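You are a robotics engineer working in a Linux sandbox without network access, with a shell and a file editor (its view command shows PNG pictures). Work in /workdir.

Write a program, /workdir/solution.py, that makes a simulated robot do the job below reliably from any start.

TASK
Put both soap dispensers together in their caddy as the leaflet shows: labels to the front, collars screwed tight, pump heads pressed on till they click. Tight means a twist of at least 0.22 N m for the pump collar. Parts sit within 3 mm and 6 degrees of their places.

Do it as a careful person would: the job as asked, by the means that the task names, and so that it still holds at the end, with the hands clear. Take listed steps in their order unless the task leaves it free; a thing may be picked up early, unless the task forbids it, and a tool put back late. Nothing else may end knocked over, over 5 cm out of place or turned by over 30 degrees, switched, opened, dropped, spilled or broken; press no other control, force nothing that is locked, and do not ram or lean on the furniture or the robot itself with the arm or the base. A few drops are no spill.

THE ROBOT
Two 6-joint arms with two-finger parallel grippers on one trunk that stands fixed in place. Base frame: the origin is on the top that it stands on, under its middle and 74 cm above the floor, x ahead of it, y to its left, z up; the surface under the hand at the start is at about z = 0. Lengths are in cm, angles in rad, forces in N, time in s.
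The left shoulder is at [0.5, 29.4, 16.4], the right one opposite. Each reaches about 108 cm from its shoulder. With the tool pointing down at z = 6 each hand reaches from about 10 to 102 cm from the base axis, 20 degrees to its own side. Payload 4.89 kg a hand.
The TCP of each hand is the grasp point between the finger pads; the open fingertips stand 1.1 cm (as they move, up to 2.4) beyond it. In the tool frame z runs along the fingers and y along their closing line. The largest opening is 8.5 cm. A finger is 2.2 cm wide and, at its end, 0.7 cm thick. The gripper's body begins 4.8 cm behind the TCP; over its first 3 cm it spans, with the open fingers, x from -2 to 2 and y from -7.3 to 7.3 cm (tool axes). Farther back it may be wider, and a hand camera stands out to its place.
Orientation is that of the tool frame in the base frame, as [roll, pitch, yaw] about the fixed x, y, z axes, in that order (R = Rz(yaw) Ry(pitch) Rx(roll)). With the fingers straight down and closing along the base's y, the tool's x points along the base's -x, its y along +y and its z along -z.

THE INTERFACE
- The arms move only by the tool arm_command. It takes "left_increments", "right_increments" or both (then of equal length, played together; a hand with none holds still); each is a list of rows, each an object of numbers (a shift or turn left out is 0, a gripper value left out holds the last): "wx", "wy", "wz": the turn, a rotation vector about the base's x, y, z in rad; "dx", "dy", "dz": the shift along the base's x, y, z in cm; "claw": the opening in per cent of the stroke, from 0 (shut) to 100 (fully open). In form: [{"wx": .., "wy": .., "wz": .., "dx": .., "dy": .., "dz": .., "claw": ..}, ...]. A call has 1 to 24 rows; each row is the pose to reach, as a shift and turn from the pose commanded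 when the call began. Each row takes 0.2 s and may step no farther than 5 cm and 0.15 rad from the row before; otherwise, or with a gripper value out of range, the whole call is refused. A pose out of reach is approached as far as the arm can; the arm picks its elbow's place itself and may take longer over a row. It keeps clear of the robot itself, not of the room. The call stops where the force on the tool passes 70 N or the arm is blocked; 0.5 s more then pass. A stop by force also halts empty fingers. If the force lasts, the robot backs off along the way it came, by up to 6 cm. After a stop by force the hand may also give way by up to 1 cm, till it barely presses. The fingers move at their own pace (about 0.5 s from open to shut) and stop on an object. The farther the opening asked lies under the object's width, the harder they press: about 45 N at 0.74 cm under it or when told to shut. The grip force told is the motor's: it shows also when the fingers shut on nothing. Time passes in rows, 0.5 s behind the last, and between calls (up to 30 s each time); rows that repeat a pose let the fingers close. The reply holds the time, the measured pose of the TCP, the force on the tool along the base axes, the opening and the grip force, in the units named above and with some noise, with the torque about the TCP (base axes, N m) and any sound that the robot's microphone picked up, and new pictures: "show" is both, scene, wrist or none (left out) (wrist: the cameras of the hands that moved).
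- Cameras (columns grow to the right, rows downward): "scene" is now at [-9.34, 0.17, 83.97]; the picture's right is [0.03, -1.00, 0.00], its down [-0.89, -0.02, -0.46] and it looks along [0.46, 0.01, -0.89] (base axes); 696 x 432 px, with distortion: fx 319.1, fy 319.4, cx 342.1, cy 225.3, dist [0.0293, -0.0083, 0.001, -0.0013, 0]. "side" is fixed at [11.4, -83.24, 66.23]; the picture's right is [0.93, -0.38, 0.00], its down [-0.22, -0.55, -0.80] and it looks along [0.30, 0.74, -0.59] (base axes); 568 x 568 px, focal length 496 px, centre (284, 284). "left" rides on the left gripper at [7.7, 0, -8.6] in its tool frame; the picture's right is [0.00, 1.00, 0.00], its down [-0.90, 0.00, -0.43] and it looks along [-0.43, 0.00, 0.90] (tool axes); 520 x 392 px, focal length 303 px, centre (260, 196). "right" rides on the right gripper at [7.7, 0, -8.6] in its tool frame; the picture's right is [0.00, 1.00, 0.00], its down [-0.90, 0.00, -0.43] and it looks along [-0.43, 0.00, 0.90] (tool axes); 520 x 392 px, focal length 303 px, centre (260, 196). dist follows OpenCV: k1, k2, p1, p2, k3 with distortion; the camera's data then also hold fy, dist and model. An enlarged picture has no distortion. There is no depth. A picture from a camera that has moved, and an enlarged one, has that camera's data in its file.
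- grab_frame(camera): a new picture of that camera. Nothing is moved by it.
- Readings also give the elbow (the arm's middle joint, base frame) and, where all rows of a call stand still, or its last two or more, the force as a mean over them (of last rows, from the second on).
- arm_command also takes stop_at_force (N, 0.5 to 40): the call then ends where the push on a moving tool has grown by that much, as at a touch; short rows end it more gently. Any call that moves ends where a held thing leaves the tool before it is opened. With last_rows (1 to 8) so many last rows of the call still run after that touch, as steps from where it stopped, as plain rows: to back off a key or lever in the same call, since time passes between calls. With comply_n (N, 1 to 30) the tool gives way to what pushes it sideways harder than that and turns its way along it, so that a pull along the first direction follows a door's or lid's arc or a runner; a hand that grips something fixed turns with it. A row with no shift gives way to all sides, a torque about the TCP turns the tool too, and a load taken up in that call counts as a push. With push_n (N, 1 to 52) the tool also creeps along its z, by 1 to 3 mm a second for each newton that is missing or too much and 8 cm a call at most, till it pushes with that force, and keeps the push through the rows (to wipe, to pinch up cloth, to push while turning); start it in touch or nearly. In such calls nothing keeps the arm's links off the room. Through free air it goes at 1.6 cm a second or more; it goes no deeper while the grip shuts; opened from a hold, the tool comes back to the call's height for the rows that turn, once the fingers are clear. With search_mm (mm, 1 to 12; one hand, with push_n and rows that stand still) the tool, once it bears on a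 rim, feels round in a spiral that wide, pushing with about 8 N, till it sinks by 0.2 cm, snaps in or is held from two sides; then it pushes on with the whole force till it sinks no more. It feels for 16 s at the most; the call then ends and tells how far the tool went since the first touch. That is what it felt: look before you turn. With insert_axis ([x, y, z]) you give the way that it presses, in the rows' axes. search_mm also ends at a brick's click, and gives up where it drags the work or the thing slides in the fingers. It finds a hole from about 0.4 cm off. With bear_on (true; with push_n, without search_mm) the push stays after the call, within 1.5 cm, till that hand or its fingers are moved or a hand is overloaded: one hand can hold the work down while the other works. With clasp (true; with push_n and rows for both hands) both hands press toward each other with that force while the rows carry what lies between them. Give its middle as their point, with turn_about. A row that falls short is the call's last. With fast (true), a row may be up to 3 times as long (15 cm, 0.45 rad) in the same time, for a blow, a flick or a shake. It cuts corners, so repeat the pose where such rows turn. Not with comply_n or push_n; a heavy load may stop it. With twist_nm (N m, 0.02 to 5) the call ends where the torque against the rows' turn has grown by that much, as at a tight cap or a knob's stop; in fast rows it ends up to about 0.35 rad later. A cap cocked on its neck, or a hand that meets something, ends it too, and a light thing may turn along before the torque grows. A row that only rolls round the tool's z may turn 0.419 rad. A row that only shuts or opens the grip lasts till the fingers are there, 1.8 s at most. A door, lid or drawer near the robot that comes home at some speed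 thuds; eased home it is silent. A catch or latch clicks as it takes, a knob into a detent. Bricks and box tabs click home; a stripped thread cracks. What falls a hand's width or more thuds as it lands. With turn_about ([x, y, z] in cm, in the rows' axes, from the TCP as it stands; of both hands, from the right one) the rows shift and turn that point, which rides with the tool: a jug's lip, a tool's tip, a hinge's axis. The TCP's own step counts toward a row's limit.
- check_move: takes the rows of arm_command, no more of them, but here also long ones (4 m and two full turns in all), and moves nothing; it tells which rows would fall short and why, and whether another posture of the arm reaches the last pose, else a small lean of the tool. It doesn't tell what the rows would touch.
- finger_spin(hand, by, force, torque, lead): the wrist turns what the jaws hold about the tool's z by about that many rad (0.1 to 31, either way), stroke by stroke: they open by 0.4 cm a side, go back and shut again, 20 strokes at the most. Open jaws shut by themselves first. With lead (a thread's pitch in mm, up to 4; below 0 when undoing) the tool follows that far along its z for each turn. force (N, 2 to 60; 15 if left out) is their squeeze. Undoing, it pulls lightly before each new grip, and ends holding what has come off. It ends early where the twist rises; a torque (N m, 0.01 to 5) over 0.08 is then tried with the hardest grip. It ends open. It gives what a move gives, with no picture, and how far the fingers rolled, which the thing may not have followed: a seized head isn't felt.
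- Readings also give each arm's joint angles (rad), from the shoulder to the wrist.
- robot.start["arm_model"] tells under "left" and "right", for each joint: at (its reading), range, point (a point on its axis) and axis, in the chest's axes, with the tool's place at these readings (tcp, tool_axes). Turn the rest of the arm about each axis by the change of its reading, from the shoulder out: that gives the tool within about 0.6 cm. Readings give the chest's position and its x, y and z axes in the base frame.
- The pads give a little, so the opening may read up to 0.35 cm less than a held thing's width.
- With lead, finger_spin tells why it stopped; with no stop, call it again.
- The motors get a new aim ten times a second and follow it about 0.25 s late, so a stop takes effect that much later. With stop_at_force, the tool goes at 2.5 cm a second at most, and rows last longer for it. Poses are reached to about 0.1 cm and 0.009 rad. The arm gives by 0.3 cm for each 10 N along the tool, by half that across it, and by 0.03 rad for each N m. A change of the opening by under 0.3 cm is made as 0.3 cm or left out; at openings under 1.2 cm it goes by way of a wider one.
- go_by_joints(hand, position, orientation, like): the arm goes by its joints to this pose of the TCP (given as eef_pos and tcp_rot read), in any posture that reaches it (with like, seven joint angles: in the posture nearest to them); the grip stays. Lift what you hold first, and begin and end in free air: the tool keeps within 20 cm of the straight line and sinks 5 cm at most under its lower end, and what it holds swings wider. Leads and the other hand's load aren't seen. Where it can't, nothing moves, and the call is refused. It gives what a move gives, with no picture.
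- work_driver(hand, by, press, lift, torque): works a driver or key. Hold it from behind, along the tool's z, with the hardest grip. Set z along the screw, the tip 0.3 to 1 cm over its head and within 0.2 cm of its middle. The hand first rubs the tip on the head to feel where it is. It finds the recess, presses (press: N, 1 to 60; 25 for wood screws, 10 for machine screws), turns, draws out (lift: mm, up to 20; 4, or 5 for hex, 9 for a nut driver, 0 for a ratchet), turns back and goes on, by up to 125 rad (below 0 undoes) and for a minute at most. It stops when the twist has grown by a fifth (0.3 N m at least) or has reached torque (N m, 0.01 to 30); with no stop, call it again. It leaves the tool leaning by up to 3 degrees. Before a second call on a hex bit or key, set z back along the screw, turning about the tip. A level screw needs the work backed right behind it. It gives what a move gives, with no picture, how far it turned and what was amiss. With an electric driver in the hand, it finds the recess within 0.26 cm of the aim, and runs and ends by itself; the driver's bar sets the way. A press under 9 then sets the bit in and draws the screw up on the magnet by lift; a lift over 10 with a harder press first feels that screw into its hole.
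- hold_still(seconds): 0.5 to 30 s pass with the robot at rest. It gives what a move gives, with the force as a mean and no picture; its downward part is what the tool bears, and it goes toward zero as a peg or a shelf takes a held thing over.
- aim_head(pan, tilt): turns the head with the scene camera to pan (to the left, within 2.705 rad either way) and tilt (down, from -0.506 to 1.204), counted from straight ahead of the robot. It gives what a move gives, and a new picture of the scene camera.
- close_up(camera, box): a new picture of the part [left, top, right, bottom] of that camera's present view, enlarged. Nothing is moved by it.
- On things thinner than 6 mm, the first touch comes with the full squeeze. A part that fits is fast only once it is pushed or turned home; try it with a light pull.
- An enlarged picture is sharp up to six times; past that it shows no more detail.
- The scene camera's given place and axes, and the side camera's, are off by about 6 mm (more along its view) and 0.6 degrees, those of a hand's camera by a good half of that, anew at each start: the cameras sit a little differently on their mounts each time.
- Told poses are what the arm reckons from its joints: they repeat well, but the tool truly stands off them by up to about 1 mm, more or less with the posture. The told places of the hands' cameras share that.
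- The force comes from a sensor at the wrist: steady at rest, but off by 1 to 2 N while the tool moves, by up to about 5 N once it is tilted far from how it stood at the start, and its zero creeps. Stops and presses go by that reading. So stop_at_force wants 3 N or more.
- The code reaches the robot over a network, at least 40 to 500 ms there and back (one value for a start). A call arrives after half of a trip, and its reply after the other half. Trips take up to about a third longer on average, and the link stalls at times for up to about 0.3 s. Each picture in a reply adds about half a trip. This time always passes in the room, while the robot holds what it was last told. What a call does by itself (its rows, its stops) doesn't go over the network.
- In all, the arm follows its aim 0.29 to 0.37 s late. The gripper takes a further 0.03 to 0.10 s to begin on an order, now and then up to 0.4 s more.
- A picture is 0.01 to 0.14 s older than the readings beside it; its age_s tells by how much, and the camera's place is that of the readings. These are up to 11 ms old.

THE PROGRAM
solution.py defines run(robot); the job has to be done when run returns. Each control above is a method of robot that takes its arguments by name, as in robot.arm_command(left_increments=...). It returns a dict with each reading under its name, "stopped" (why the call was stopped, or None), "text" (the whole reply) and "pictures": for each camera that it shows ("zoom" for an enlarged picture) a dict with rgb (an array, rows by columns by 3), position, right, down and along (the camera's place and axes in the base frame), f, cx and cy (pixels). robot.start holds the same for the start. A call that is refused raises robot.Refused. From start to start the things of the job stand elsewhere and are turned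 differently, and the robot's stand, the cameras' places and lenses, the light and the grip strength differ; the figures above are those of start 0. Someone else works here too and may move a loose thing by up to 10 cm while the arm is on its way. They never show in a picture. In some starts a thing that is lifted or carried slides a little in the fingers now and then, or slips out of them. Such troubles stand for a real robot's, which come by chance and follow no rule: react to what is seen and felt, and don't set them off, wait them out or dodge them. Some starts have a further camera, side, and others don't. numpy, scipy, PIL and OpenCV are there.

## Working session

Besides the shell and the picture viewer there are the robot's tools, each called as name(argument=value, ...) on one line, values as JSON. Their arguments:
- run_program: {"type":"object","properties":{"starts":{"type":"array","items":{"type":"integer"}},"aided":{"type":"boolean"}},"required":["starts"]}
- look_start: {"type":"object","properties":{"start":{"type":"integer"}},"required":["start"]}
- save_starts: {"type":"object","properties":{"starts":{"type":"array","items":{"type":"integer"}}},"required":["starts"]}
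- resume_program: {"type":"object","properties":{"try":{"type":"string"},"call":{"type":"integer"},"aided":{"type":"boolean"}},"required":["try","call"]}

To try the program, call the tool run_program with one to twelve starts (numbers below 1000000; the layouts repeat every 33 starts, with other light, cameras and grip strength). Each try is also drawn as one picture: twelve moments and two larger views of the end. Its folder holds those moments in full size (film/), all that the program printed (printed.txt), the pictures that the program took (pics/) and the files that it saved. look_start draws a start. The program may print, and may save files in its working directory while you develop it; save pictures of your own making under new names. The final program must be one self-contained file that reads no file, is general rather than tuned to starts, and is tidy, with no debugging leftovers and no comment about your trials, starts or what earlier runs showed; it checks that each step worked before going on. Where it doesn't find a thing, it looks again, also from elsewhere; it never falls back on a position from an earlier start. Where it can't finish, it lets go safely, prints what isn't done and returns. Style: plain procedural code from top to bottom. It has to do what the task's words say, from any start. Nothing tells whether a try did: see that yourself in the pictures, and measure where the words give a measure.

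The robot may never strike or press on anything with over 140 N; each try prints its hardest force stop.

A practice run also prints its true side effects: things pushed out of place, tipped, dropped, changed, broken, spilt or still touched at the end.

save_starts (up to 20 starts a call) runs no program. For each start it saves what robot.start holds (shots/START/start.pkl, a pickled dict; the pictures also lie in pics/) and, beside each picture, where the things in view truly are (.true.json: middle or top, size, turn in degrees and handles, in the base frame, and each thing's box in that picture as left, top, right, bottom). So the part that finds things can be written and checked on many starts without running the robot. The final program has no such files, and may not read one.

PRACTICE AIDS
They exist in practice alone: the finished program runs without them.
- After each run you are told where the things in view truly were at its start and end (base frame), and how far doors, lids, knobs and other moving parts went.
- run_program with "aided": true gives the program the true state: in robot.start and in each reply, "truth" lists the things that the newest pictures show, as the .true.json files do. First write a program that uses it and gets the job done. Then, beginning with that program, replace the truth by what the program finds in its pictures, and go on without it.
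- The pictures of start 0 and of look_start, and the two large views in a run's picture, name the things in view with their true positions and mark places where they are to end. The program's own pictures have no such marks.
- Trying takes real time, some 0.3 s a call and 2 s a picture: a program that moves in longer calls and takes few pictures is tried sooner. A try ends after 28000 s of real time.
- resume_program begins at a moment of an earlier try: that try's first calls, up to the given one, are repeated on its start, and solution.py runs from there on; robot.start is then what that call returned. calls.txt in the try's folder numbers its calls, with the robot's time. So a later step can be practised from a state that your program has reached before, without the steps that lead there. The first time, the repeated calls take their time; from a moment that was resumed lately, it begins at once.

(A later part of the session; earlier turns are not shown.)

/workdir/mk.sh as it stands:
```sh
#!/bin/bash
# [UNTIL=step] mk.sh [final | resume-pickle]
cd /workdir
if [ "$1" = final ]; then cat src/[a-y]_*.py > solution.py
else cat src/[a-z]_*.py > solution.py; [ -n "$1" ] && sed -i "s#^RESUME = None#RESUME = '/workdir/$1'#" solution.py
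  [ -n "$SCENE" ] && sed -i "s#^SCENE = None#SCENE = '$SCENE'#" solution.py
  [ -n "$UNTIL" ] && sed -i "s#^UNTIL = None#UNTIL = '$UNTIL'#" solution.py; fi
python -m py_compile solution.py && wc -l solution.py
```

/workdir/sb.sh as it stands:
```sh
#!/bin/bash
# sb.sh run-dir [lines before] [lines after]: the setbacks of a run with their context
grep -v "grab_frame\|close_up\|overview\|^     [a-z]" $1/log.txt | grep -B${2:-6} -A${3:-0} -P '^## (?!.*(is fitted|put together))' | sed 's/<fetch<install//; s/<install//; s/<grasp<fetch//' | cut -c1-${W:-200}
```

```bash
cd /workdir && diff -U1 <(cat src_036/[a-y]_*.py) solution.py | grep -v '^@@' | cut -c1-100 | tail -n +231 | grep -v '"""' | head -190
```

```text
         inner = np.minimum(inner, room_between(centres, radii + SHY, other_centres[0], other_radii.
 def follow(hand, goal, gap, beyond=()):
     poses, claw = route(hand, goal, gap, tool_pose(other_hand(hand))), None if is_holding(hand) els
 def parkings(hand):
     side, base = 1 if hand == 'left' else -1, frame((*S.arms[hand].points[0, :2], 0))
     poses = [frame((x, side * y, z)) @ DOWNWARD for x, y, z in ((40, 46, 42), (41, 28, 54))]
-    poses += [base @ turned(Z, -side * bearing) @ frame((42, -13 * side, 94)) @ turned(Y, 95) for b
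+    poses += [base @ turned(Z, -side * bearing) @ frame((42, -13 * side, 94)) @ turned(Y, 95)
+              for bearing in (30, 50, 68)]
     return sorted(poses, key=lambda pose: gap_between(tool_pose(hand), pose) > 1.5)
     for pose in (*parkings(other), tool_pose(other)):
-        if room_at(hand, last, joints, gap, [], pose).min() > 0 and route(hand, goal, gap, pose) an
+        leaves_room = room_at(hand, last, joints, gap, [], pose).min() > 0 and route(hand, goal, ga
+        if leaves_room and park(other, [pose]):
             if follow(hand, goal, gap, beyond):
-    costs = np.array([effort(hand, poses, WIDEST, all_but(S.held)) + 0.5 * (hand != S.busy) for han
+    costs = np.array([effort(hand, poses, WIDEST, all_but(S.held)) + 0.5 * (hand != S.busy) for han
+    costs = costs + penalties
     for which, index in zip(*np.unravel_index(np.argsort(costs, None)[:12], costs.shape)):
-        if np.isfinite(costs[which, index]) and travel(hands[which], poses[index], beyond=() if bey
+        onward = [] if beyond is None else [beyond[index]]
+        if np.isfinite(costs[which, index]) and travel(hands[which], poses[index], beyond=onward):
             return hands[which], index
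 # Pairs of the camera's place and the point that it looks at.
-LOOKOUTS = {'left': [((38, 4), (36, 6)), ((31, 15), (25, 30)), ((45, 24), (34, 44)), ((46, 29), (48
+LOOKOUTS = {'left': [((38, 4), (36, 6)), ((31, 15), (25, 30)), ((45, 24), (34, 44)), ((46, 29), (48
+                     ((47, 30), (56, 29))],
             'right': [((42, -44), (42, -44)), ((42, -27), (39, -27)), ((46, -20), (56, -20)), ((32,
 FURTHER_LOOKOUTS = {'left': [((48, 44), (60, 44)), ((42, 46), (42, 48)), ((36, 52), (20, 58)), ((26
-                    'right': [((26, -14), (14, -16)), ((20, -6), (42, -6)), ((22, -24), (42, -26)),
+                    'right': [((26, -14), (14, -16)), ((20, -6), (42, -6)), ((22, -24), (42, -26)),
+                              ((47, -36), (58, -36))]}
 NEAREST_BOARD = (31, -30, 0)            # the walls are reckoned from the pump board; from here til
         above, views = frame(caddy.pose[:3, 3]), []
-        for y, z, yaw in ((0, 32, 0), (-9 if hand == 'right' or above[1, 3] > 6 else 9, 26, 0), (0,
+        aside = -9 if hand == 'right' or above[1, 3] > 6 else 9
+        for y, z, yaw in ((0, 32, 0), (aside, 26, 0), (0, 22, 0), (0, 22, 90), (0, 22, -90)):
             if travel(hand, above @ frame((0, y, z)) @ turned(Z, yaw) @ DOWNWARD):
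 def admit(part):
-    is_wanted = len(of_kind(part.kind)) < STOCK[part.kind] and room_among(of_kind(*STOCK), core_of(
+    is_vacant = room_among(of_kind(*STOCK), core_of(part)[None], 0)[0] > 0.2
+    is_wanted = is_vacant and len(of_kind(part.kind)) < STOCK[part.kind]
     (S.things if is_wanted else S.spares).append(part)
 def find_stock(views):
     doubtful = []
         for part in found:
-            part.score -= 0.05 * sum(other.kind == kind and gap_between(other.pose, part.pose) < 2 
+            part.score -= 0.05 * sum(old.kind == kind and gap_between(old.pose, part.pose) < 2 for 
         for part in sorted(found, key=lambda part: -part.score)[:count + 2]:
             S.spares = [thing for thing in S.spares if thing is not spares[0]]
-        best = max(loose(kind), key=lambda part: part.score - 0.2 * len(part.tried) + (gap_between(
+        best = max(loose(kind), default=None,
+                   key=lambda part: part.score - 0.2 * len(part.tried) + (gap_between(part.pose, ne
         if best and not S.outdated and (best.score > LIKELY or S.searches > 1):
 def holding(width, at, bite, squeeze, spins, lean=-1):
-    squeeze: how far under the width they are told to close. spins: the angles about that frame's z
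+    bite: how far the fingertips reach past that. squeeze: how far under the width they are told to
+    spins: the angles about that frame's z at which it can be held.
-    return SimpleNamespace(width=width, at=at, bite=bite, squeeze=squeeze, spins=spins, lean=lean, 
+    return SimpleNamespace(width=width, at=at, bite=bite, squeeze=squeeze, spins=spins, lean=lean,
+                           round=spins is ALL_ROUND)
 
               'seal': [holding(2.1, frame(0.15 * Z), 0.35, 0.55, ALL_ROUND)],
-              'insert': [holding(1.5, frame(8.2 * Z), 0.5, 0.7, ALL_ROUND), holding(0.53, frame(5 *
-              'head': [holding(2.6, frame(1.6 * Z), 0.5, 1.0, [side + spin for side in (90, 270) fo
+              'insert': [holding(1.5, frame(8.2 * Z), 0.5, 0.7, ALL_ROUND),
+                         holding(0.53, frame(5 * Z), 0.4, 0.53, ALL_ROUND)],
+              'head': [holding(2.6, frame(1.6 * Z), 0.5, 1.0,
+                               [side + spin for side in (90, 270) for spin in (-50, -40, -30, 30, 4
                        holding(1.6, frame(0.5 * Z), 0.5, 0.7, ALL_ROUND),
     if part.score < 0.4 or tilt_of(part.pose) > 1:
-        reach = 3.5 if part.kind in POCKETS else 1.2
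-        rival = identify(part.kind, core_of(part), views, TILTS[part.kind], reach, all_but(part), l
+        reach, ground = 3.5 if part.kind in POCKETS else 1.2, lowest if lowest > 5 else None
+        rival = identify(part.kind, core_of(part), views, TILTS[part.kind], reach, all_but(part), g
         if rival.score > part.score + 0.05:
             part.pose, part.score = rival.pose, rival.score
-    is_racked = part.kind == 'insert' and tilt_of(guess.pose) < 10 and any(gap_between(guess.pose, 
+    is_racked = (part.kind == 'insert' and tilt_of(guess.pose) < 10
+                 and any(gap_between(guess.pose, pose) < 0.7 for pose in rack_poses()))
     if part.score < LIKELY and is_racked and not part.tried:
 def face_label(bottle, views):
     signs = label_signs(bottle, views)
     centres, radii, link = body_of(hand, poses, postures(hand, poses)[0], WIDEST)
-    return np.minimum(room_between(lines, 0.5, centres[:, link < 4], radii[link < 4]), room_among(a
+    from_arm = room_between(lines, 0.5, centres[:, link < 4], radii[link < 4])
+    return np.minimum(from_arm, room_among(all_but(part), lines, 0)).min(1) < 0
 
         gains = [sum(way @ (part.pose @ turned(Z, 90 * side))[:3, 0] > 0.35 for side in sides)
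-                 + min([angle_between(way, eye_pose(view)[:3, 3] - middle) for view in views] + [45
-        poses = np.array([camera_at('left', middle + (20 + 2 * radius) * way, middle, down) for way
-        hand, _ = reach_one(HANDS, poses, penalties=[8 * is_blocked(hand, poses, part) - np.repeat(
+                 + min([angle_between(way, eye_pose(view)[:3, 3] - middle) for view in views] + [45
+                 for way in ways]
+        poses = np.array([camera_at('left', middle + (20 + 2 * radius) * way, middle, down)
+                          for way in ways for down in (X, Y, -Y, -X)])
+        penalties = [8 * is_blocked(hand, poses, part) - np.repeat(gains, 4) for hand in HANDS]
+        hand, _ = reach_one(HANDS, poses, penalties)
         views.append(look(hand, middle, 2.5 * radius + 5))
 def grips_on(part, hold, leans):
     pose, grips = part.pose @ hold.at, []
             lowers, backs = ((0, 2.4, 4.8), (0, 1.2)) if abs(lean) > 60 else ([0], [0])
-            shifts = [(frame(-lower * Z) @ nominal @ frame(-back * Z), lower / 3 + 2 * back) for lo
+            shifts = [(frame(-lower * Z) @ nominal @ frame(-back * Z), lower / 3 + 2 * back)
+                      for lower in lowers for back in backs]
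         else:
-            asides = (0, -0.45, 0.45, -0.88, 0.88) if lean else (0, -0.55, 0.55) if part.kind in ('
+            is_ring = part.kind in ('seal', 'sleeve')
+            asides = (0, -0.45, 0.45, -0.88, 0.88) if lean else (0, -0.55, 0.55) if is_ring else [0
             backs = np.arange(0, hold.bite - 0.15, 0.25) if lean else [0]
-            shifts = [(nominal @ frame((aside, 0, -back)), np.hypot(aside, 1.5 * back)) for aside i
+            shifts = [(nominal @ frame((aside, 0, -back)), np.hypot(aside, 1.5 * back))
+                      for aside in asides for back in backs]
         spins = np.array([pose @ turned(Z, spin) for spin in hold.spins])
 def plan_grasps(part, seat, hold, leans):
     grips, others, plans = grips_on(part, hold, leans), all_but(part), []
         hovers = tools @ frame(-(9 if part.kind in POCKETS else 6) * Z)
-        crowded = 2 * (1.2 - tool_room(frame(Z) @ tools, gap, others)).clip(0) + 6 * (0.3 - tool_ro
+        crowded = (2 * (1.2 - tool_room(frame(Z) @ tools, gap, others)).clip(0)
+                   + 6 * (0.3 - tool_room(tools, gap, others)).clip(0))
         slope = np.degrees(np.arccos(-tools[:, 2, 2].clip(-1, 1)))
         for hand in HANDS:
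-            total = cost + (effort(hand, tools, gap, others) + effort(hand, hovers, gap, S.things))
+            strain = (effort(hand, tools, gap, others) + effort(hand, hovers, gap, S.things)) / 2
+            total = cost + strain + 0.5 * (hand != S.busy)
             onward = np.where(np.abs(lean) <= hold.lean, 0, np.inf)
             if not hold.round:
-                onward += effort(hand, seat @ inverse(part.pose) @ tools, hold.width + 1.5, all_but
+                seated = seat @ inverse(part.pose) @ tools
+                onward += effort(hand, seated, hold.width + 1.5, all_but(part, *of_kind('caddy'))) 
             total += np.minimum(onward, detour) if len(leans) > 1 else onward
             plans += [SimpleNamespace(cost=total[i], hand=hand, tool=tools[i], hover=hovers[i], gap
-                                      direct=np.isfinite(onward[i]), at_hand=is_near(tool_pose(hand
+                                      direct=np.isfinite(onward[i]),
+                                      at_hand=is_near(tool_pose(hand), hovers[i], 3, 0.4))
                       for i in np.flatnonzero(np.isfinite(total))]
 def hover_over(part, seat, choices, loyalty):
     while choices:
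         for plan in sorted(plan_grasps(part, seat, *choices[0]), key=lambda plan: plan.cost - loyal
-            if len(tried) < 20 and not any(plan.hand == other.hand and is_near(plan.tool, other.too
+            is_new = not any(plan.hand == other.hand and is_near(plan.tool, other.tool, 9, 0.4) for
+            if is_new and len(tried) < 20:
                 if travel(plan.hand, plan.hover, plan.gap, [plan.tool]):
     views = inspect(part) if part.kind in POCKETS or tilt_of(part.pose) > 1 or part.tried else []
-    choices = [(HOLDS[part.kind], [0])] + [(hold, ANY_LEAN) for hold in (HOLDS[part.kind], *MAKESHI
+    holds = [HOLDS[part.kind], *MAKESHIFTS.get(part.kind, [])]
+    choices = [(holds[0], [0])] + [(hold, ANY_LEAN) for hold in holds]
     for count in range(4):
         leaning = turned(Y, upright - np.copysign(tilt, upright)) @ DOWNWARD @ part.grip
-        poses = [resting(part.shape, turned(Z, heading) @ leaning, spot, 0) for (_, spot), heading 
+        poses = [resting(part.shape, turned(Z, heading) @ leaning, spot, 0) for (_, spot), heading 
+        poses = np.array(poses) @ inverse(part.grip)
         short = max(0, 0.2 - tool_room(poses[:1], part.gap, [])[0])
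             regrips = poses @ turned(Y, np.copysign(40, upright) - upright) @ frame(-4 * Z)
-            cost += np.min([effort(hand, regrips @ turned(Z, spin), WIDEST, others) for spin in (0,
+            efforts = [effort(hand, regrips @ turned(Z, spin), WIDEST, others) for spin in (0, 180)
+            cost += np.min(efforts, axis=0).clip(0, 30)
         goals, costs = [*goals, *poses], [*costs, *cost]
 def rack_places(insert):
-    hole = max(rack_poses(), key=lambda pose: sum(gap_between(pose, other.pose) for other in of_kin
+    others = [other for other in of_kind('insert') if other is not insert]
+    hole = max(rack_poses(), key=lambda pose: sum(gap_between(pose, other.pose) for other in others
     goals = np.array([hole @ turned(Z, spin) @ inverse(insert.grip) for spin in ALL_ROUND])
     check_grip()
-    (goals, costs), height = (rack_places(part), 12.5) if part.kind == 'insert' and part.direct els
+    is_for_rack = part.kind == 'insert' and part.direct
+    (goals, costs), height = (rack_places(part), 12.5) if is_for_rack else (bench_places(part), 3)
     goal = goals[reach_one([hand], frame(height * Z) @ goals, penalties=costs, beyond=goals)[1]]
 def sight_seat(hand, step, pocket):
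     found, stack = sight_caddy(hand), S.stacks[pocket]
         hovers = [frame((seat.entry + 7) * Z + 2 * side * goal[:3, 1]) @ goal for goal in goals for
-        _, index = reach_one([hand], hovers, penalties=np.repeat(costs, 2), beyond=np.repeat(frame(
+        _, index = reach_one([hand], hovers, np.repeat(costs, 2), beyond=np.repeat(frame(seat.rest 
         check_grip()
         glide(hand, above)
-        if feel(hand, above, bottom, 5, 0.3 if step == 'insert' else 0.15) and not is_blind and sig
+        is_untouched = feel(hand, above, bottom, 5, 0.3 if step == 'insert' else 0.15)
+        if is_untouched and not is_blind and sight_caddy(hand).score < 0.06:
             glide(hand, above)
 def press_home(seat):
     head, hand = S.held, S.held.hand
 def is_home(part, step, pocket):
     hand, seat, views = S.busy, seat_of(step, pocket), []
-    aim, size = (apply(seat, 12 * Z), 9) if step == 'insert' else (apply(seat, part.shape.middle), 
+    aim = apply(seat, 12 * Z if step == 'insert' else part.shape.middle)
+    size, tipping = (9, 0.002) if step == 'insert' else (2 * part.shape.radius + 3, 0.03)
     for bearings in ((0, 15, -15) if step == 'bottle' else (), (35, 55, 15), (-35, -55, -15)):
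         if bearings:
-            fronts = [seat @ turned(Z, bearing) @ frame((8, 0, 22 - seat[2, 3])) @ turned(Z, 180) @
+            front = frame((8, 0, 22 - seat[2, 3])) @ turned(Z, 180) @ DOWNWARD
```

```bash
cd /workdir && ./mk.sh
```

```text
2046 solution.py
```

run_program(starts=[407,429,430,431,432,433,434,436,437,439,442,443], aided=true)

```text
start 407: the program ran to its end; ended at 1008 s after 472 calls; force stops 0; side effects: none; picture: runs/037_start407/film.png
truly, at the start (base frame, cm): soap caddy middle [32.4, 18.2, 1.8], turned -88.0 degrees; hand soap bottle middle [32.4, 32.2, 6.4], turned 44.0 degrees; neck seal middle [21.4, 32.8, 0.4], turned -36.0 degrees; pump insert middle [42.4, -0.4, 8.1], turned -89.0 degrees; stem sleeve middle [24.4, 19.1, 0.6], turned -3.0 degrees; dish soap bottle middle [20.4, 45.0, 5.7], turned -12.0 degrees; neck seal middle [38.0, 62.3, 0.4], turned 167.0 degrees; pump insert middle [42.6, -9.4, 8.1], turned -89.0 degrees; stem sleeve middle [19.1, 17.0, 0.6], turned -111.0 degrees; pump collar middle [25.5, 0.9, 2.0], turned -3.0 degrees; pump head middle [34.9, -0.7, 2.1], turned -22.0 degrees; pump collar middle [27.2, -13.2, 2.0], turned -89.0 degrees; pump head middle [33.8, -9.5, 2.1], turned -89.0 degrees; pump board middle [35.0, -5.0, 5.7], turned -89.0 degrees; bottle board middle [35.0, 44.0, 0.7], turned -90.0 degrees; leaflet middle [60.7, 20.1, 13.3], turned -100.0 degrees
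truly, at the end (base frame, cm): soap caddy middle [32.4, 18.2, 1.8], turned -88.0 degrees; hand soap bottle middle [32.2, 22.8, 6.5], turned -90.0 degrees; neck seal middle [32.2, 22.8, 11.9], turned -57.0 degrees; pump insert middle [32.5, 13.5, 9.0], turned -66.0 degrees; stem sleeve middle [32.5, 13.5, 13.4], turned -1.0 degrees; dish soap bottle middle [32.5, 13.6, 6.5], turned -90.0 degrees; neck seal middle [32.6, 13.6, 11.9], turned 89.0 degrees; pump insert middle [32.2, 22.7, 9.0], turned -60.0 degrees; stem sleeve middle [32.2, 22.7, 13.4], turned -87.0 degrees; pump collar middle [32.5, 13.6, 11.8], turned -19.0 degrees; pump head middle [31.2, 13.5, 15.6], turned -90.0 degrees; pump collar middle [32.2, 22.8, 11.8], turned -77.0 degrees; pump head middle [30.9, 22.7, 15.7], turned -90.0 degrees; napkin middle [37.2, -33.3, 2.7], its own corners [[41.1, -33.1, 0.6], [45.0, -39.4, 2.5], [28.7, -46.2, 0.7], [29.4, -21.4, 4.4]], 36% lying open; linen basket middle [37.0, -35.5, 3.3], turned -90.0 degrees; bottle board middle [35.0, 44.0, 0.7], turned -90.0 degrees
197 s: the left arm was held up
200 s: the left arm was held up on its way

start 429: the program ran to its end; ended at 1202 s after 468 calls; force stops 0; side effects: none; picture: runs/037_start429/film.png
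truly, at the start (base frame, cm): soap caddy middle [31.6, -1.8, 1.8], turned -76.0 degrees; hand soap bottle middle [26.4, 8.6, 5.3], turned 103.0 degrees; neck seal middle [30.4, 34.0, 1.4], turned -135.0 degrees; pump insert middle [43.5, -20.5, 8.1], turned -90.0 degrees; stem sleeve middle [17.2, 4.9, 0.6], turned -58.0 degrees; dish soap bottle middle [43.7, 41.1, 6.1], turned -130.0 degrees; neck seal middle [26.9, 24.2, 1.4], turned 69.0 degrees; pump insert middle [43.5, -29.5, 8.1], turned -90.0 degrees; stem sleeve middle [20.7, -25.7, 0.6], turned 8.0 degrees; pump collar middle [28.0, -17.0, 2.0], turned -90.0 degrees; pump head middle [34.6, -20.5, 2.1], turned -90.0 degrees; pump collar middle [28.0, -33.0, 2.0], turned -90.0 degrees; pump head middle [34.6, -29.5, 2.1], turned -90.0 degrees; leaflet middle [58.3, 0.0, 13.3], turned -93.0 degrees; pump board middle [36.0, -25.0, 5.7], turned -90.0 degrees; napkin middle [37.2, -53.3, 2.7], its own corners [[41.1, -53.1, 0.6], [45.0, -59.4, 2.5], [28.7, -66.2, 0.7], [29.4, -41.4, 4.4]], 36% lying open
truly, at the end (base frame, cm): soap caddy middle [31.6, -1.8, 1.8], turned -77.0 degrees; hand soap bottle middle [30.6, 2.6, 6.5], turned -77.0 degrees; pump insert middle [30.6, 2.6, 9.0], turned -86.0 degrees; stem sleeve middle [30.6, 2.6, 13.4], turned -92.0 degrees; dish soap bottle middle [32.6, -6.4, 6.5], turned -77.0 degrees; neck seal middle [32.6, -6.3, 11.9], turned 39.0 degrees; pump insert middle [32.6, -6.3, 9.0], turned -50.0 degrees; stem sleeve middle [32.5, -6.4, 13.4], turned -16.0 degrees; pump collar middle [32.6, -6.4, 11.8], turned -100.0 degrees; pump head middle [29.3, 2.3, 15.6], turned -78.0 degrees; pump collar middle [30.6, 2.6, 11.8], turned -73.0 degrees; pump head middle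 [31.3, -6.6, 15.7], turned -78.0 degrees; napkin middle [37.2, -53.3, 2.7], its own corners [[41.1, -53.1, 0.6], [45.0, -59.4, 2.5], [28.7, -66.2, 0.7], [29.4, -41.4, 4.4]], 36% lying open; linen basket middle [37.0, -55.5, 3.3], turned -90.0 degrees
841 s: the fingers missed the sleeve
870 s: the sleeve is not where it was seen

start 430: the program ran to its end; ended at 883 s after 399 calls; force stops 0; side effects: none; picture: runs/037_start430/film.png
truly, at the start (base frame, cm): soap caddy middle [34.0, 10.0, 1.8], turned -90.0 degrees; hand soap bottle middle [19.6, 5.2, 5.7], turned -55.0 degrees; neck seal middle [43.2, 38.1, 0.9], turned 110.0 degrees; pump insert middle [43.5, -10.5, 8.1], turned -90.0 degrees; stem sleeve middle [20.1, -2.7, 0.6], turned 57.0 degrees; dish soap bottle middle [34.3, 25.9, 6.7], turned -7.0 degrees; neck seal middle [44.6, 14.6, 0.4], turned 87.0 degrees; pump insert middle [43.5, -19.5, 8.1], turned -90.0 degrees; stem sleeve middle [33.0, -2.4, 0.6], turned -60.0 degrees; pump collar middle [28.0, -7.0, 2.0], turned -90.0 degrees; pump head middle [34.6, -10.5, 2.1], turned -90.0 degrees; pump collar middle [26.8, -22.2, 2.0], turned -109.0 degrees; pump head middle [34.6, -19.5, 2.1], turned -90.0 degrees; leaflet middle [59.8, 8.0, 13.3], turned -93.0 degrees; pump board middle [36.0, -15.0, 5.7], turned -90.0 degrees; napkin middle [37.2, -43.3, 2.7], its own corners [[41.1, -43.1, 0.6], [45.0, -49.4, 2.5], [28.7, -56.2, 0.7], [29.4, -31.4, 4.4]], 36% lying open
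truly, at the end (base frame, cm): soap caddy middle [34.0, 10.0, 1.8], turned -90.0 degrees; hand soap bottle middle [34.1, 14.7, 6.5], turned -91.0 degrees; neck seal middle [34.1, 5.4, 11.9], turned 64.0 degrees; pump insert middle [34.1, 14.7, 9.0], turned -73.0 degrees; stem sleeve middle [34.1, 5.4, 13.4], turned 55.0 degrees; dish soap bottle middle [34.0, 5.4, 6.5], turned -92.0 degrees; neck seal middle [34.1, 14.7, 11.9], turned 89.0 degrees; pump insert middle [34.0, 5.4, 9.0], turned -74.0 degrees; stem sleeve middle [34.1, 14.7, 13.4], turned -50.0 degrees; pump collar middle [34.1, 14.7, 11.8], turned -78.0 degrees; pump head middle [32.7, 14.7, 15.6], turned -91.0 degrees; pump collar middle [34.0, 5.4, 11.8], turned -97.0 degrees; pump head middle [32.7, 5.4, 15.7], turned -91.0 degrees; napkin middle [37.2, -43.3, 2.7], its own corners [[41.1, -43.1, 0.6], [45.0, -49.4, 2.5], [28.7, -56.2, 0.7], [29.4, -31.4, 4.4]], 36% lying open; linen basket middle [37.0, -45.5, 3.3], turned -90.0 degrees; bottle board middle [32.4, 32.3, 0.7], turned -91.0 degrees

start 431: the program ran to its end; ended at 918 s after 405 calls; force stops 0; side effects: none; picture: runs/037_start431/film.png
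truly, at the start (base frame, cm): soap caddy middle [34.0, 10.0, 1.8], turned -90.0 degrees; hand soap bottle middle [40.4, 50.9, 6.1], turned 62.0 degrees; neck seal middle [20.1, 31.5, 0.4], turned 143.0 degrees; pump insert middle [43.5, -10.5, 8.1], turned -90.0 degrees; stem sleeve middle [24.6, 5.2, 0.6], turned -50.0 degrees; dish soap bottle middle [21.3, 19.1, 5.7], turned 124.0 degrees; neck seal middle [44.1, 6.8, 0.4], turned 46.0 degrees; pump insert middle [43.5, -19.5, 8.1], turned -90.0 degrees; stem sleeve middle [20.8, 3.8, 0.6], turned 32.0 degrees; pump collar middle [28.0, -7.0, 2.0], turned -90.0 degrees; pump head middle [34.6, -10.5, 2.1], turned -90.0 degrees; pump collar middle [29.3, -24.4, 2.0], turned 6.0 degrees; pump head middle [34.6, -19.5, 2.1], turned -90.0 degrees; leaflet middle [60.8, 7.6, 13.3], turned -81.0 degrees; pump board middle [36.0, -15.0, 5.7], turned -90.0 degrees; napkin middle [37.2, -43.3, 2.7], its own corners [[41.1, -43.1, 0.6], [45.0, -49.4, 2.5], [28.7, -56.2, 0.7], [29.4, -31.4, 4.4]], 36% lying open
truly, at the end (base frame, cm): soap caddy middle [34.6, 10.0, 1.8], turned -98.0 degrees; hand soap bottle middle [35.3, 14.6, 6.5], turned -100.0 degrees; neck seal middle [35.3, 14.6, 11.9], turned 107.0 degrees; pump insert middle [34.1, 5.5, 9.0], turned -84.0 degrees; stem sleeve middle [35.2, 14.6, 13.4], turned -70.0 degrees; dish soap bottle middle [34.0, 5.5, 6.5], turned -100.0 degrees; neck seal middle [34.0, 5.5, 11.9], turned 22.0 degrees; pump insert middle [35.3, 14.6, 9.0], turned -66.0 degrees; stem sleeve middle [34.1, 5.5, 13.4], turned 25.0 degrees; pump collar middle [34.0, 5.5, 11.8], turned -101.0 degrees; pump head middle [32.7, 5.7, 15.7], turned -99.0 degrees; pump collar middle [35.3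, 14.6, 11.8], turned 63.0 degrees; pump head middle [34.0, 14.8, 15.6], turned -99.0 degrees; napkin middle [37.2, -43.3, 2.7], its own corners [[41.1, -43.1, 0.6], [45.0, -49.4, 2.5], [28.7, -56.2, 0.7], [29.4, -31.4, 4.4]], 36% lying open; linen basket middle [37.0, -45.5, 3.3], turned -90.0 degrees; bottle board middle [34.6, 36.6, 0.7], turned -86.0 degrees

start 432: the program ran to its end; ended at 1027 s after 392 calls; force stops 0; side effects: none; picture: runs/037_start432/film.png
truly, at the start (base frame, cm): soap caddy middle [35.5, 14.4, 1.8], turned -102.0 degrees; hand soap bottle middle [19.9, 40.8, 5.7], turned -94.0 degrees; neck seal middle [23.3, 22.6, 0.4], turned 36.0 degrees; pump insert middle [42.5, -5.6, 8.1], turned -91.0 degrees; stem sleeve middle [24.2, 17.1, 0.6], turned -30.0 degrees; dish soap bottle middle [33.0, 32.6, 6.7], turned 76.0 degrees; neck seal middle [22.8, 7.6, 0.4], turned 170.0 degrees; pump insert middle [42.2, -14.6, 8.1], turned -91.0 degrees; stem sleeve middle [26.3, -25.5, 0.6], turned 177.0 degrees; pump collar middle [27.0, -1.7, 2.0], turned -91.0 degrees; pump head middle [33.6, -5.4, 2.1], turned -91.0 degrees; pump collar middle [26.7, -17.7, 2.0], turned -91.0 degrees; pump head middle [33.4, -14.4, 2.1], turned -91.0 degrees; leaflet middle [58.0, 13.6, 13.3], turned -91.0 degrees; pump board middle [34.8, -9.9, 5.7], turned -91.0 degrees; bottle board middle [33.1, 38.9, 0.7], turned -104.0 degrees
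truly, at the end (base frame, cm): soap caddy middle [35.6, 14.4, 1.8], turned -103.0 degrees; hand soap bottle middle [36.6, 18.8, 6.5], turned -104.0 degrees; neck seal middle [34.6, 9.9, 11.9], turned 17.0 degrees; pump insert middle [36.6, 18.8, 9.0], turned -74.0 degrees; stem sleeve middle [34.6, 9.9, 13.4], turned -22.0 degrees; dish soap bottle middle [34.6, 9.9, 6.5], turned -104.0 degrees; neck seal middle [36.6, 18.8, 11.9], turned -170.0 degrees; pump insert middle [34.6, 9.9, 9.0], turned -72.0 degrees; stem sleeve middle [36.6, 18.8, 13.4], turned -133.0 degrees; pump collar middle [36.6, 18.8, 11.8], turned -103.0 degrees; pump head middle [35.3, 19.2, 15.7], turned -104.0 degrees; pump collar middle [34.6, 9.9, 11.8], turned -126.0 degrees; pump head middle [33.3, 10.2, 15.7], turned -104.0 degrees; bottle board middle [33.1, 38.9, 0.7], turned -104.0 degrees

start 433: the program ran to its end; ended at 914 s after 422 calls; force stops 0; side effects: none; picture: runs/037_start433/film.png
truly, at the start (base frame, cm): soap caddy middle [34.5, -2.6, 1.8], turned -90.0 degrees; hand soap bottle middle [21.7, 28.4, 5.7], turned 177.0 degrees; neck seal middle [25.0, 15.0, 0.9], turned 147.0 degrees; pump insert middle [43.5, -20.5, 8.1], turned -90.0 degrees; stem sleeve middle [37.2, -15.0, 1.6], turned -20.0 degrees; dish soap bottle middle [38.5, 31.8, 6.7], turned -51.0 degrees; neck seal middle [39.2, 23.8, 1.4], turned -169.0 degrees; pump insert middle [43.5, -29.5, 8.1], turned -90.0 degrees; stem sleeve middle [45.3, -3.2, 0.6], turned 5.0 degrees; pump collar middle [26.9, -16.1, 2.0], turned 42.0 degrees; pump head middle [34.6, -20.5, 2.1], turned -90.0 degrees; pump collar middle [28.0, -33.0, 2.0], turned -90.0 degrees; pump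 head middle [34.6, -29.5, 2.1], turned -90.0 degrees; leaflet middle [59.4, -1.1, 13.3], turned -85.0 degrees; bottle board middle [35.3, 22.9, 0.7], turned -87.0 degrees; napkin middle [37.2, -53.3, 2.7], its own corners [[41.1, -53.1, 0.6], [45.0, -59.4, 2.5], [28.7, -66.2, 0.7], [29.4, -41.4, 4.4]], 36% lying open
truly, at the end (base frame, cm): soap caddy middle [34.5, -2.6, 1.8], turned -90.0 degrees; hand soap bottle middle [34.5, 2.0, 6.5], turned -92.0 degrees; neck seal middle [34.6, -7.1, 11.9], turned 149.0 degrees; pump insert middle [34.6, -7.1, 9.0], turned -83.0 degrees; stem sleeve middle [34.7, -7.1, 13.4], turned -6.0 degrees; dish soap bottle middle [34.6, -7.1, 6.5], turned -92.0 degrees; neck seal middle [34.5, 2.1, 11.9], turned 159.0 degrees; pump insert middle [34.5, 2.1, 9.0], turned -45.0 degrees; stem sleeve middle [34.5, 2.1, 13.4], turned 16.0 degrees; pump collar middle [34.6, -7.1, 11.8], turned -116.0 degrees; pump head middle [33.3, -7.1, 15.7], turned -91.0 degrees; pump collar middle [34.5, 2.0, 11.8], turned -80.0 degrees; pump head middle [33.2, 2.1, 15.7], turned -91.0 degrees; napkin middle [37.2, -53.3, 2.7], its own corners [[41.1, -53.1, 0.6], [45.0, -59.4, 2.5], [28.7, -66.2, 0.7], [29.4, -41.4, 4.4]], 36% lying open; linen basket middle [37.0, -55.5, 3.3], turned -90.0 degrees

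start 434: the simulator could not run this start; take another

start 436: the program ran to its end; ended at 866 s after 392 calls; force stops 0; side effects: none; picture: runs/037_start436/film.png
truly, at the start (base frame, cm): soap caddy middle [36.3, 10.5, 1.8], turned -74.0 degrees; hand soap bottle middle [22.8, 16.1, 5.7], turned 125.0 degrees; neck seal middle [39.9, 36.3, 1.4], turned -15.0 degrees; pump insert middle [43.5, -10.5, 8.1], turned -90.0 degrees; stem sleeve middle [22.1, -7.1, 0.6], turned -106.0 degrees; dish soap bottle middle [42.9, 46.1, 5.7], turned 137.0 degrees; neck seal middle [20.2, 25.8, 0.4], turned 103.0 degrees; pump insert middle [43.5, -19.5, 8.1], turned -90.0 degrees; stem sleeve middle [23.0, 5.9, 0.6], turned -84.0 degrees; pump collar middle [28.0, -7.0, 2.0], turned -90.0 degrees; pump head middle [35.0, -11.6, 2.1], turned 98.0 degrees; pump collar middle [28.0, -23.0, 2.0], turned -90.0 degrees; pump head middle [34.6, -19.5, 2.1], turned -90.0 degrees; leaflet middle [58.1, 10.6, 13.3], turned -89.0 degrees; bottle board middle [35.3, 32.6, 0.7], turned -92.0 degrees; pump board middle [36.0, -15.0, 5.7], turned -90.0 degrees
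truly, at the end (base frame, cm): soap caddy middle [36.3, 10.5, 1.8], turned -74.0 degrees; hand soap bottle middle [35.0, 14.9, 6.5], turned -76.0 degrees; neck seal middle [37.5, 6.1, 11.9], turned -64.0 degrees; pump insert middle [35.0, 14.8, 9.0], turned -80.0 degrees; stem sleeve middle [37.5, 6.1, 13.4], turned -103.0 degrees; dish soap bottle middle [37.5, 6.1, 6.5], turned -76.0 degrees; neck seal middle [35.0, 14.8, 11.9], turned 93.0 degrees; pump insert middle [37.5, 6.0, 9.0], turned -88.0 degrees; stem sleeve middle [35.1, 14.8, 13.4], turned -70.0 degrees; pump collar middle [35.0, 14.9, 11.8], turned -81.0 degrees; pump head middle [33.7, 14.5, 15.7], turned -75.0 degrees; pump collar middle [37.5, 6.1, 11.8], turned -75.0 degrees; pump head middle [36.2, 5.7, 15.6], turned -75.0 degrees; napkin middle [37.2, -43.3, 2.7], its own corners [[41.1, -43.1, 0.6], [45.0, -49.4, 2.5], [28.7, -56.2, 0.7], [29.4, -31.4, 4.4]], 36% lying open; linen basket middle [37.0, -45.5, 3.3], turned -90.0 degrees; bottle board middle [35.3, 32.6, 0.7], turned -92.0 degrees

start 437: the program ran to its end; ended at 1231 s after 511 calls; force stops 0; side effects: none; picture: runs/037_start437/film.png
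truly, at the start (base frame, cm): soap caddy middle [35.6, 9.3, 1.8], turned -72.0 degrees; hand soap bottle middle [15.2, 27.6, 2.7], turned -91.0 degrees; neck seal middle [16.9, 13.9, 0.4], turned -179.0 degrees; pump insert middle [43.5, -10.5, 8.1], turned -90.0 degrees; stem sleeve middle [50.7, -14.3, 0.6], turned -161.0 degrees; dish soap bottle middle [20.6, 43.0, 5.7], turned -73.0 degrees; neck seal middle [24.8, 3.1, 0.4], turned 137.0 degrees; pump insert middle [43.5, -19.5, 8.1], turned -90.0 degrees; stem sleeve middle [39.5, -9.0, 1.6], turned 179.0 degrees; pump collar middle [28.0, -7.0, 2.0], turned -90.0 degrees; pump head middle [34.7, -10.5, 2.1], turned -90.0 degrees; pump collar middle [28.0, -23.0, 2.0], turned -90.0 degrees; pump head middle [34.7, -19.5, 2.1], turned -90.0 degrees; leaflet middle [57.0, 10.0, 13.3], turned -90.0 degrees; napkin middle [37.3, -43.3, 2.7], its own corners [[41.1, -43.1, 0.6], [45.0, -49.4, 2.5], [28.7, -56.2, 0.7], [29.4, -31.4, 4.4]], 36% lying open; linen basket middle [37.0, -45.5, 3.3], turned -90.0 degrees
truly, at the end (base frame, cm): soap caddy middle [35.5, 9.1, 1.8], turned -73.0 degrees; hand soap bottle middle [34.2, 13.5, 6.5], turned -75.0 degrees; neck seal middle [36.8, 4.7, 11.9], turned -178.0 degrees; pump insert middle [34.2, 13.5, 9.0], turned -76.0 degrees; stem sleeve middle [34.2, 13.5, 13.4], turned -119.0 degrees; dish soap bottle middle [36.8, 4.7, 6.5], turned -75.0 degrees; neck seal middle [34.2, 13.5, 11.9], turned 140.0 degrees; pump insert middle [36.8, 4.7, 9.0], turned -77.0 degrees; stem sleeve middle [36.8, 4.8, 13.4], turned -168.0 degrees; pump collar middle [36.8, 4.7, 11.8], turned -104.0 degrees; pump head middle [35.5, 4.4, 15.7], turned -74.0 degrees; pump collar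 middle [34.2, 13.5, 11.8], turned -79.0 degrees; pump head middle [32.9, 13.1, 15.7], turned -72.0 degrees; napkin middle [37.3, -43.3, 2.7], its own corners [[41.1, -43.1, 0.6], [45.0, -49.4, 2.5], [28.7, -56.2, 0.7], [29.4, -31.4, 4.4]], 36% lying open; linen basket middle [37.0, -45.5, 3.3], turned -90.0 degrees; bottle board middle [33.6, 32.4, 0.7], turned -93.0 degrees
161 s: the amber bottle is not where it was seen

start 439: the program ran to its end; ended at 972 s after 391 calls; force stops 0; side effects: none; picture: runs/037_start439/film.png
truly, at the start (base frame, cm): soap caddy middle [28.5, -4.4, 1.8], turned -79.0 degrees; hand soap bottle middle [15.4, 17.7, 5.7], turned -144.0 degrees; neck seal middle [29.1, 22.4, 1.4], turned -69.0 degrees; pump insert middle [38.5, -25.5, 8.1], turned -90.0 degrees; stem sleeve middle [39.5, -15.0, 0.6], turned 7.0 degrees; dish soap bottle middle [32.2, 14.3, 6.7], turned -120.0 degrees; neck seal middle [26.0, 37.9, 0.4], turned -98.0 degrees; pump insert middle [38.5, -34.5, 8.1], turned -90.0 degrees; stem sleeve middle [15.8, -13.2, 0.6], turned 83.0 degrees; pump collar middle [22.3, -20.5, 2.0], turned -100.0 degrees; pump head middle [29.7, -25.5, 2.1], turned -90.0 degrees; pump head middle [29.7, -34.5, 2.1], turned -90.0 degrees; leaflet middle [53.7, -7.4, 13.3], turned -92.0 degrees; napkin middle [32.3, -58.3, 2.7], its own corners [[36.1, -58.1, 0.6], [40.0, -64.4, 2.5], [23.7, -71.2, 0.7], [24.4, -46.4, 4.4]], 36% lying open; linen basket middle [32.0, -60.5, 3.3], turned -90.0 degrees; pump board middle [31.0, -30.0, 5.7], turned -90.0 degrees
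truly, at the end (base frame, cm): soap caddy middle [28.5, -4.4, 1.8], turned -79.0 degrees; hand soap bottle middle [27.6, 0.1, 6.5], turned -81.0 degrees; neck seal middle [29.4, -8.9, 11.9], turned -110.0 degrees; pump insert middle [29.4, -8.9, 9.0], turned -69.0 degrees; stem sleeve middle [27.7, 0.1, 13.4], turned 37.0 degrees; dish soap bottle middle [29.4, -8.9, 6.5], turned -81.0 degrees; neck seal middle [27.7, 0.1, 11.9], turned -123.0 degrees; pump insert middle [27.7, 0.1, 9.0], turned -27.0 degrees; stem sleeve middle [29.4, -9.0, 13.4], turned 79.0 degrees; pump collar middle [27.6, 0.1, 11.8], turned -96.0 degrees; pump head middle [28.1, -9.2, 15.7], turned -80.0 degrees; pump collar middle [29.4, -8.9, 11.8], turned -98.0 degrees; pump head middle [26.4, -0.1, 15.7], turned -80.0 degrees; napkin middle [32.3, -58.3, 2.7], its own corners [[36.1, -58.1, 0.6], [40.0, -64.4, 2.5], [23.7, -71.2, 0.7], [24.4, -46.4, 4.4]], 36% lying open; linen basket middle [32.0, -60.5, 3.3], turned -90.0 degrees; pump board middle [31.1, -30.0, 5.7], turned -90.0 degrees

start 442: the simulator could not run this start; take another

start 443: the simulator could not run this start; take another
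```

```bash
cd /workdir; df -h . /tmp; free -m; du -sh runs; ls runs | tail -20; cat mk.sh
```

```text
Filesystem      Size  Used Avail Use% Mounted on
/dev/vda        252G   17G   65G  20% /
/dev/vda        252G   17G   65G  20% /
               total        used        free      shared  buff/cache   available
Mem:            3984         404        2977          13         861        3580
Swap:              0           0           0
15G	runs
036_start411
036_start412
036_start413
036_start414
036_start421
036_start422
036_start424
036_start428
037_start407
037_start429
037_start430
037_start431
037_start432
037_start433
037_start434
037_start436
037_start437
037_start439
037_start442
037_start443
#!/bin/bash
# [UNTIL=step] mk.sh [final | resume-pickle]
cd /workdir
if [ "$1" = final ]; then cat src/[a-y]_*.py > solution.py
else cat src/[a-z]_*.py > solution.py; [ -n "$1" ] && sed -i "s#^RESUME = None#RESUME = '/workdir/$1'#" solution.py
  [ -n "$SCENE" ] && sed -i "s#^SCENE = None#SCENE = '$SCENE'#" solution.py
  [ -n "$UNTIL" ] && sed -i "s#^UNTIL = None#UNTIL = '$UNTIL'#" solution.py; fi
python -m py_compile solution.py && wc -l solution.py
```

```bash
cd /workdir; W=190 ./sb.sh runs/037_start407 8 | head -80
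```

```text
112 189s L glide<rise<lift<fetch n2  p[20.55 44.85 10.68] tilt30 yaw-11 gap5.41 g34 F[ 0.1  0.6 -0.4]  
113 190s L glide<lift n2  p[22.55 44.49 14.15] tilt30 yaw-11 gap5.41 g34 F[-0.7  0.2 -1. ]  
115 194s L travel<reach_one<put_on n16  p[34.33 13.43 18.14] tilt30 yaw-88 gap5.41 g33 F[ 0.   0.9 -0.9]  
    grip [-3.51  0.16  6.66] axis [ 0.5  -0.   -0.87] green bottle 0.03 at[34.47 13.68 10.62] tilt0.3 yaw-178 err[ 0.15 -0.21  2.87] truetilt9 dyaw-1
    caddy [ 0.06 -0.03] caddy 0.42 at[32.35 18.16 -0.  ] tilt0.0 yaw-178 err[-0.05 -0.04 -0.  ] truetilt0 dyaw0
    seat True [0.03, 0.42] caddy 0.34 at[32.35 18.16 -0.  ] tilt0.0 yaw-178 err[-0.05 -0.04 -0.  ] truetilt0 dyaw0
118 196s L glide<put_on n2  p[32.55 13.31 13.88] tilt30 yaw-88 gap5.41 g34 F[ 2.9  1.2 -0.1]  
119 197s L glide<put_on n1  p[32.52 12.71 13.01] tilt30 yaw-88 gap5.41 g35 F[  0.  -10.5  34.3]  
## 197 s: the left arm was held up
121 200s L travel<reach_one<put_on n7  p[34.24 13.96 16.86] tilt30 yaw-88 gap5.41 g33 F[ 0.4  0.9 -0.4]  
## 200 s: the left arm was held up on its way
```

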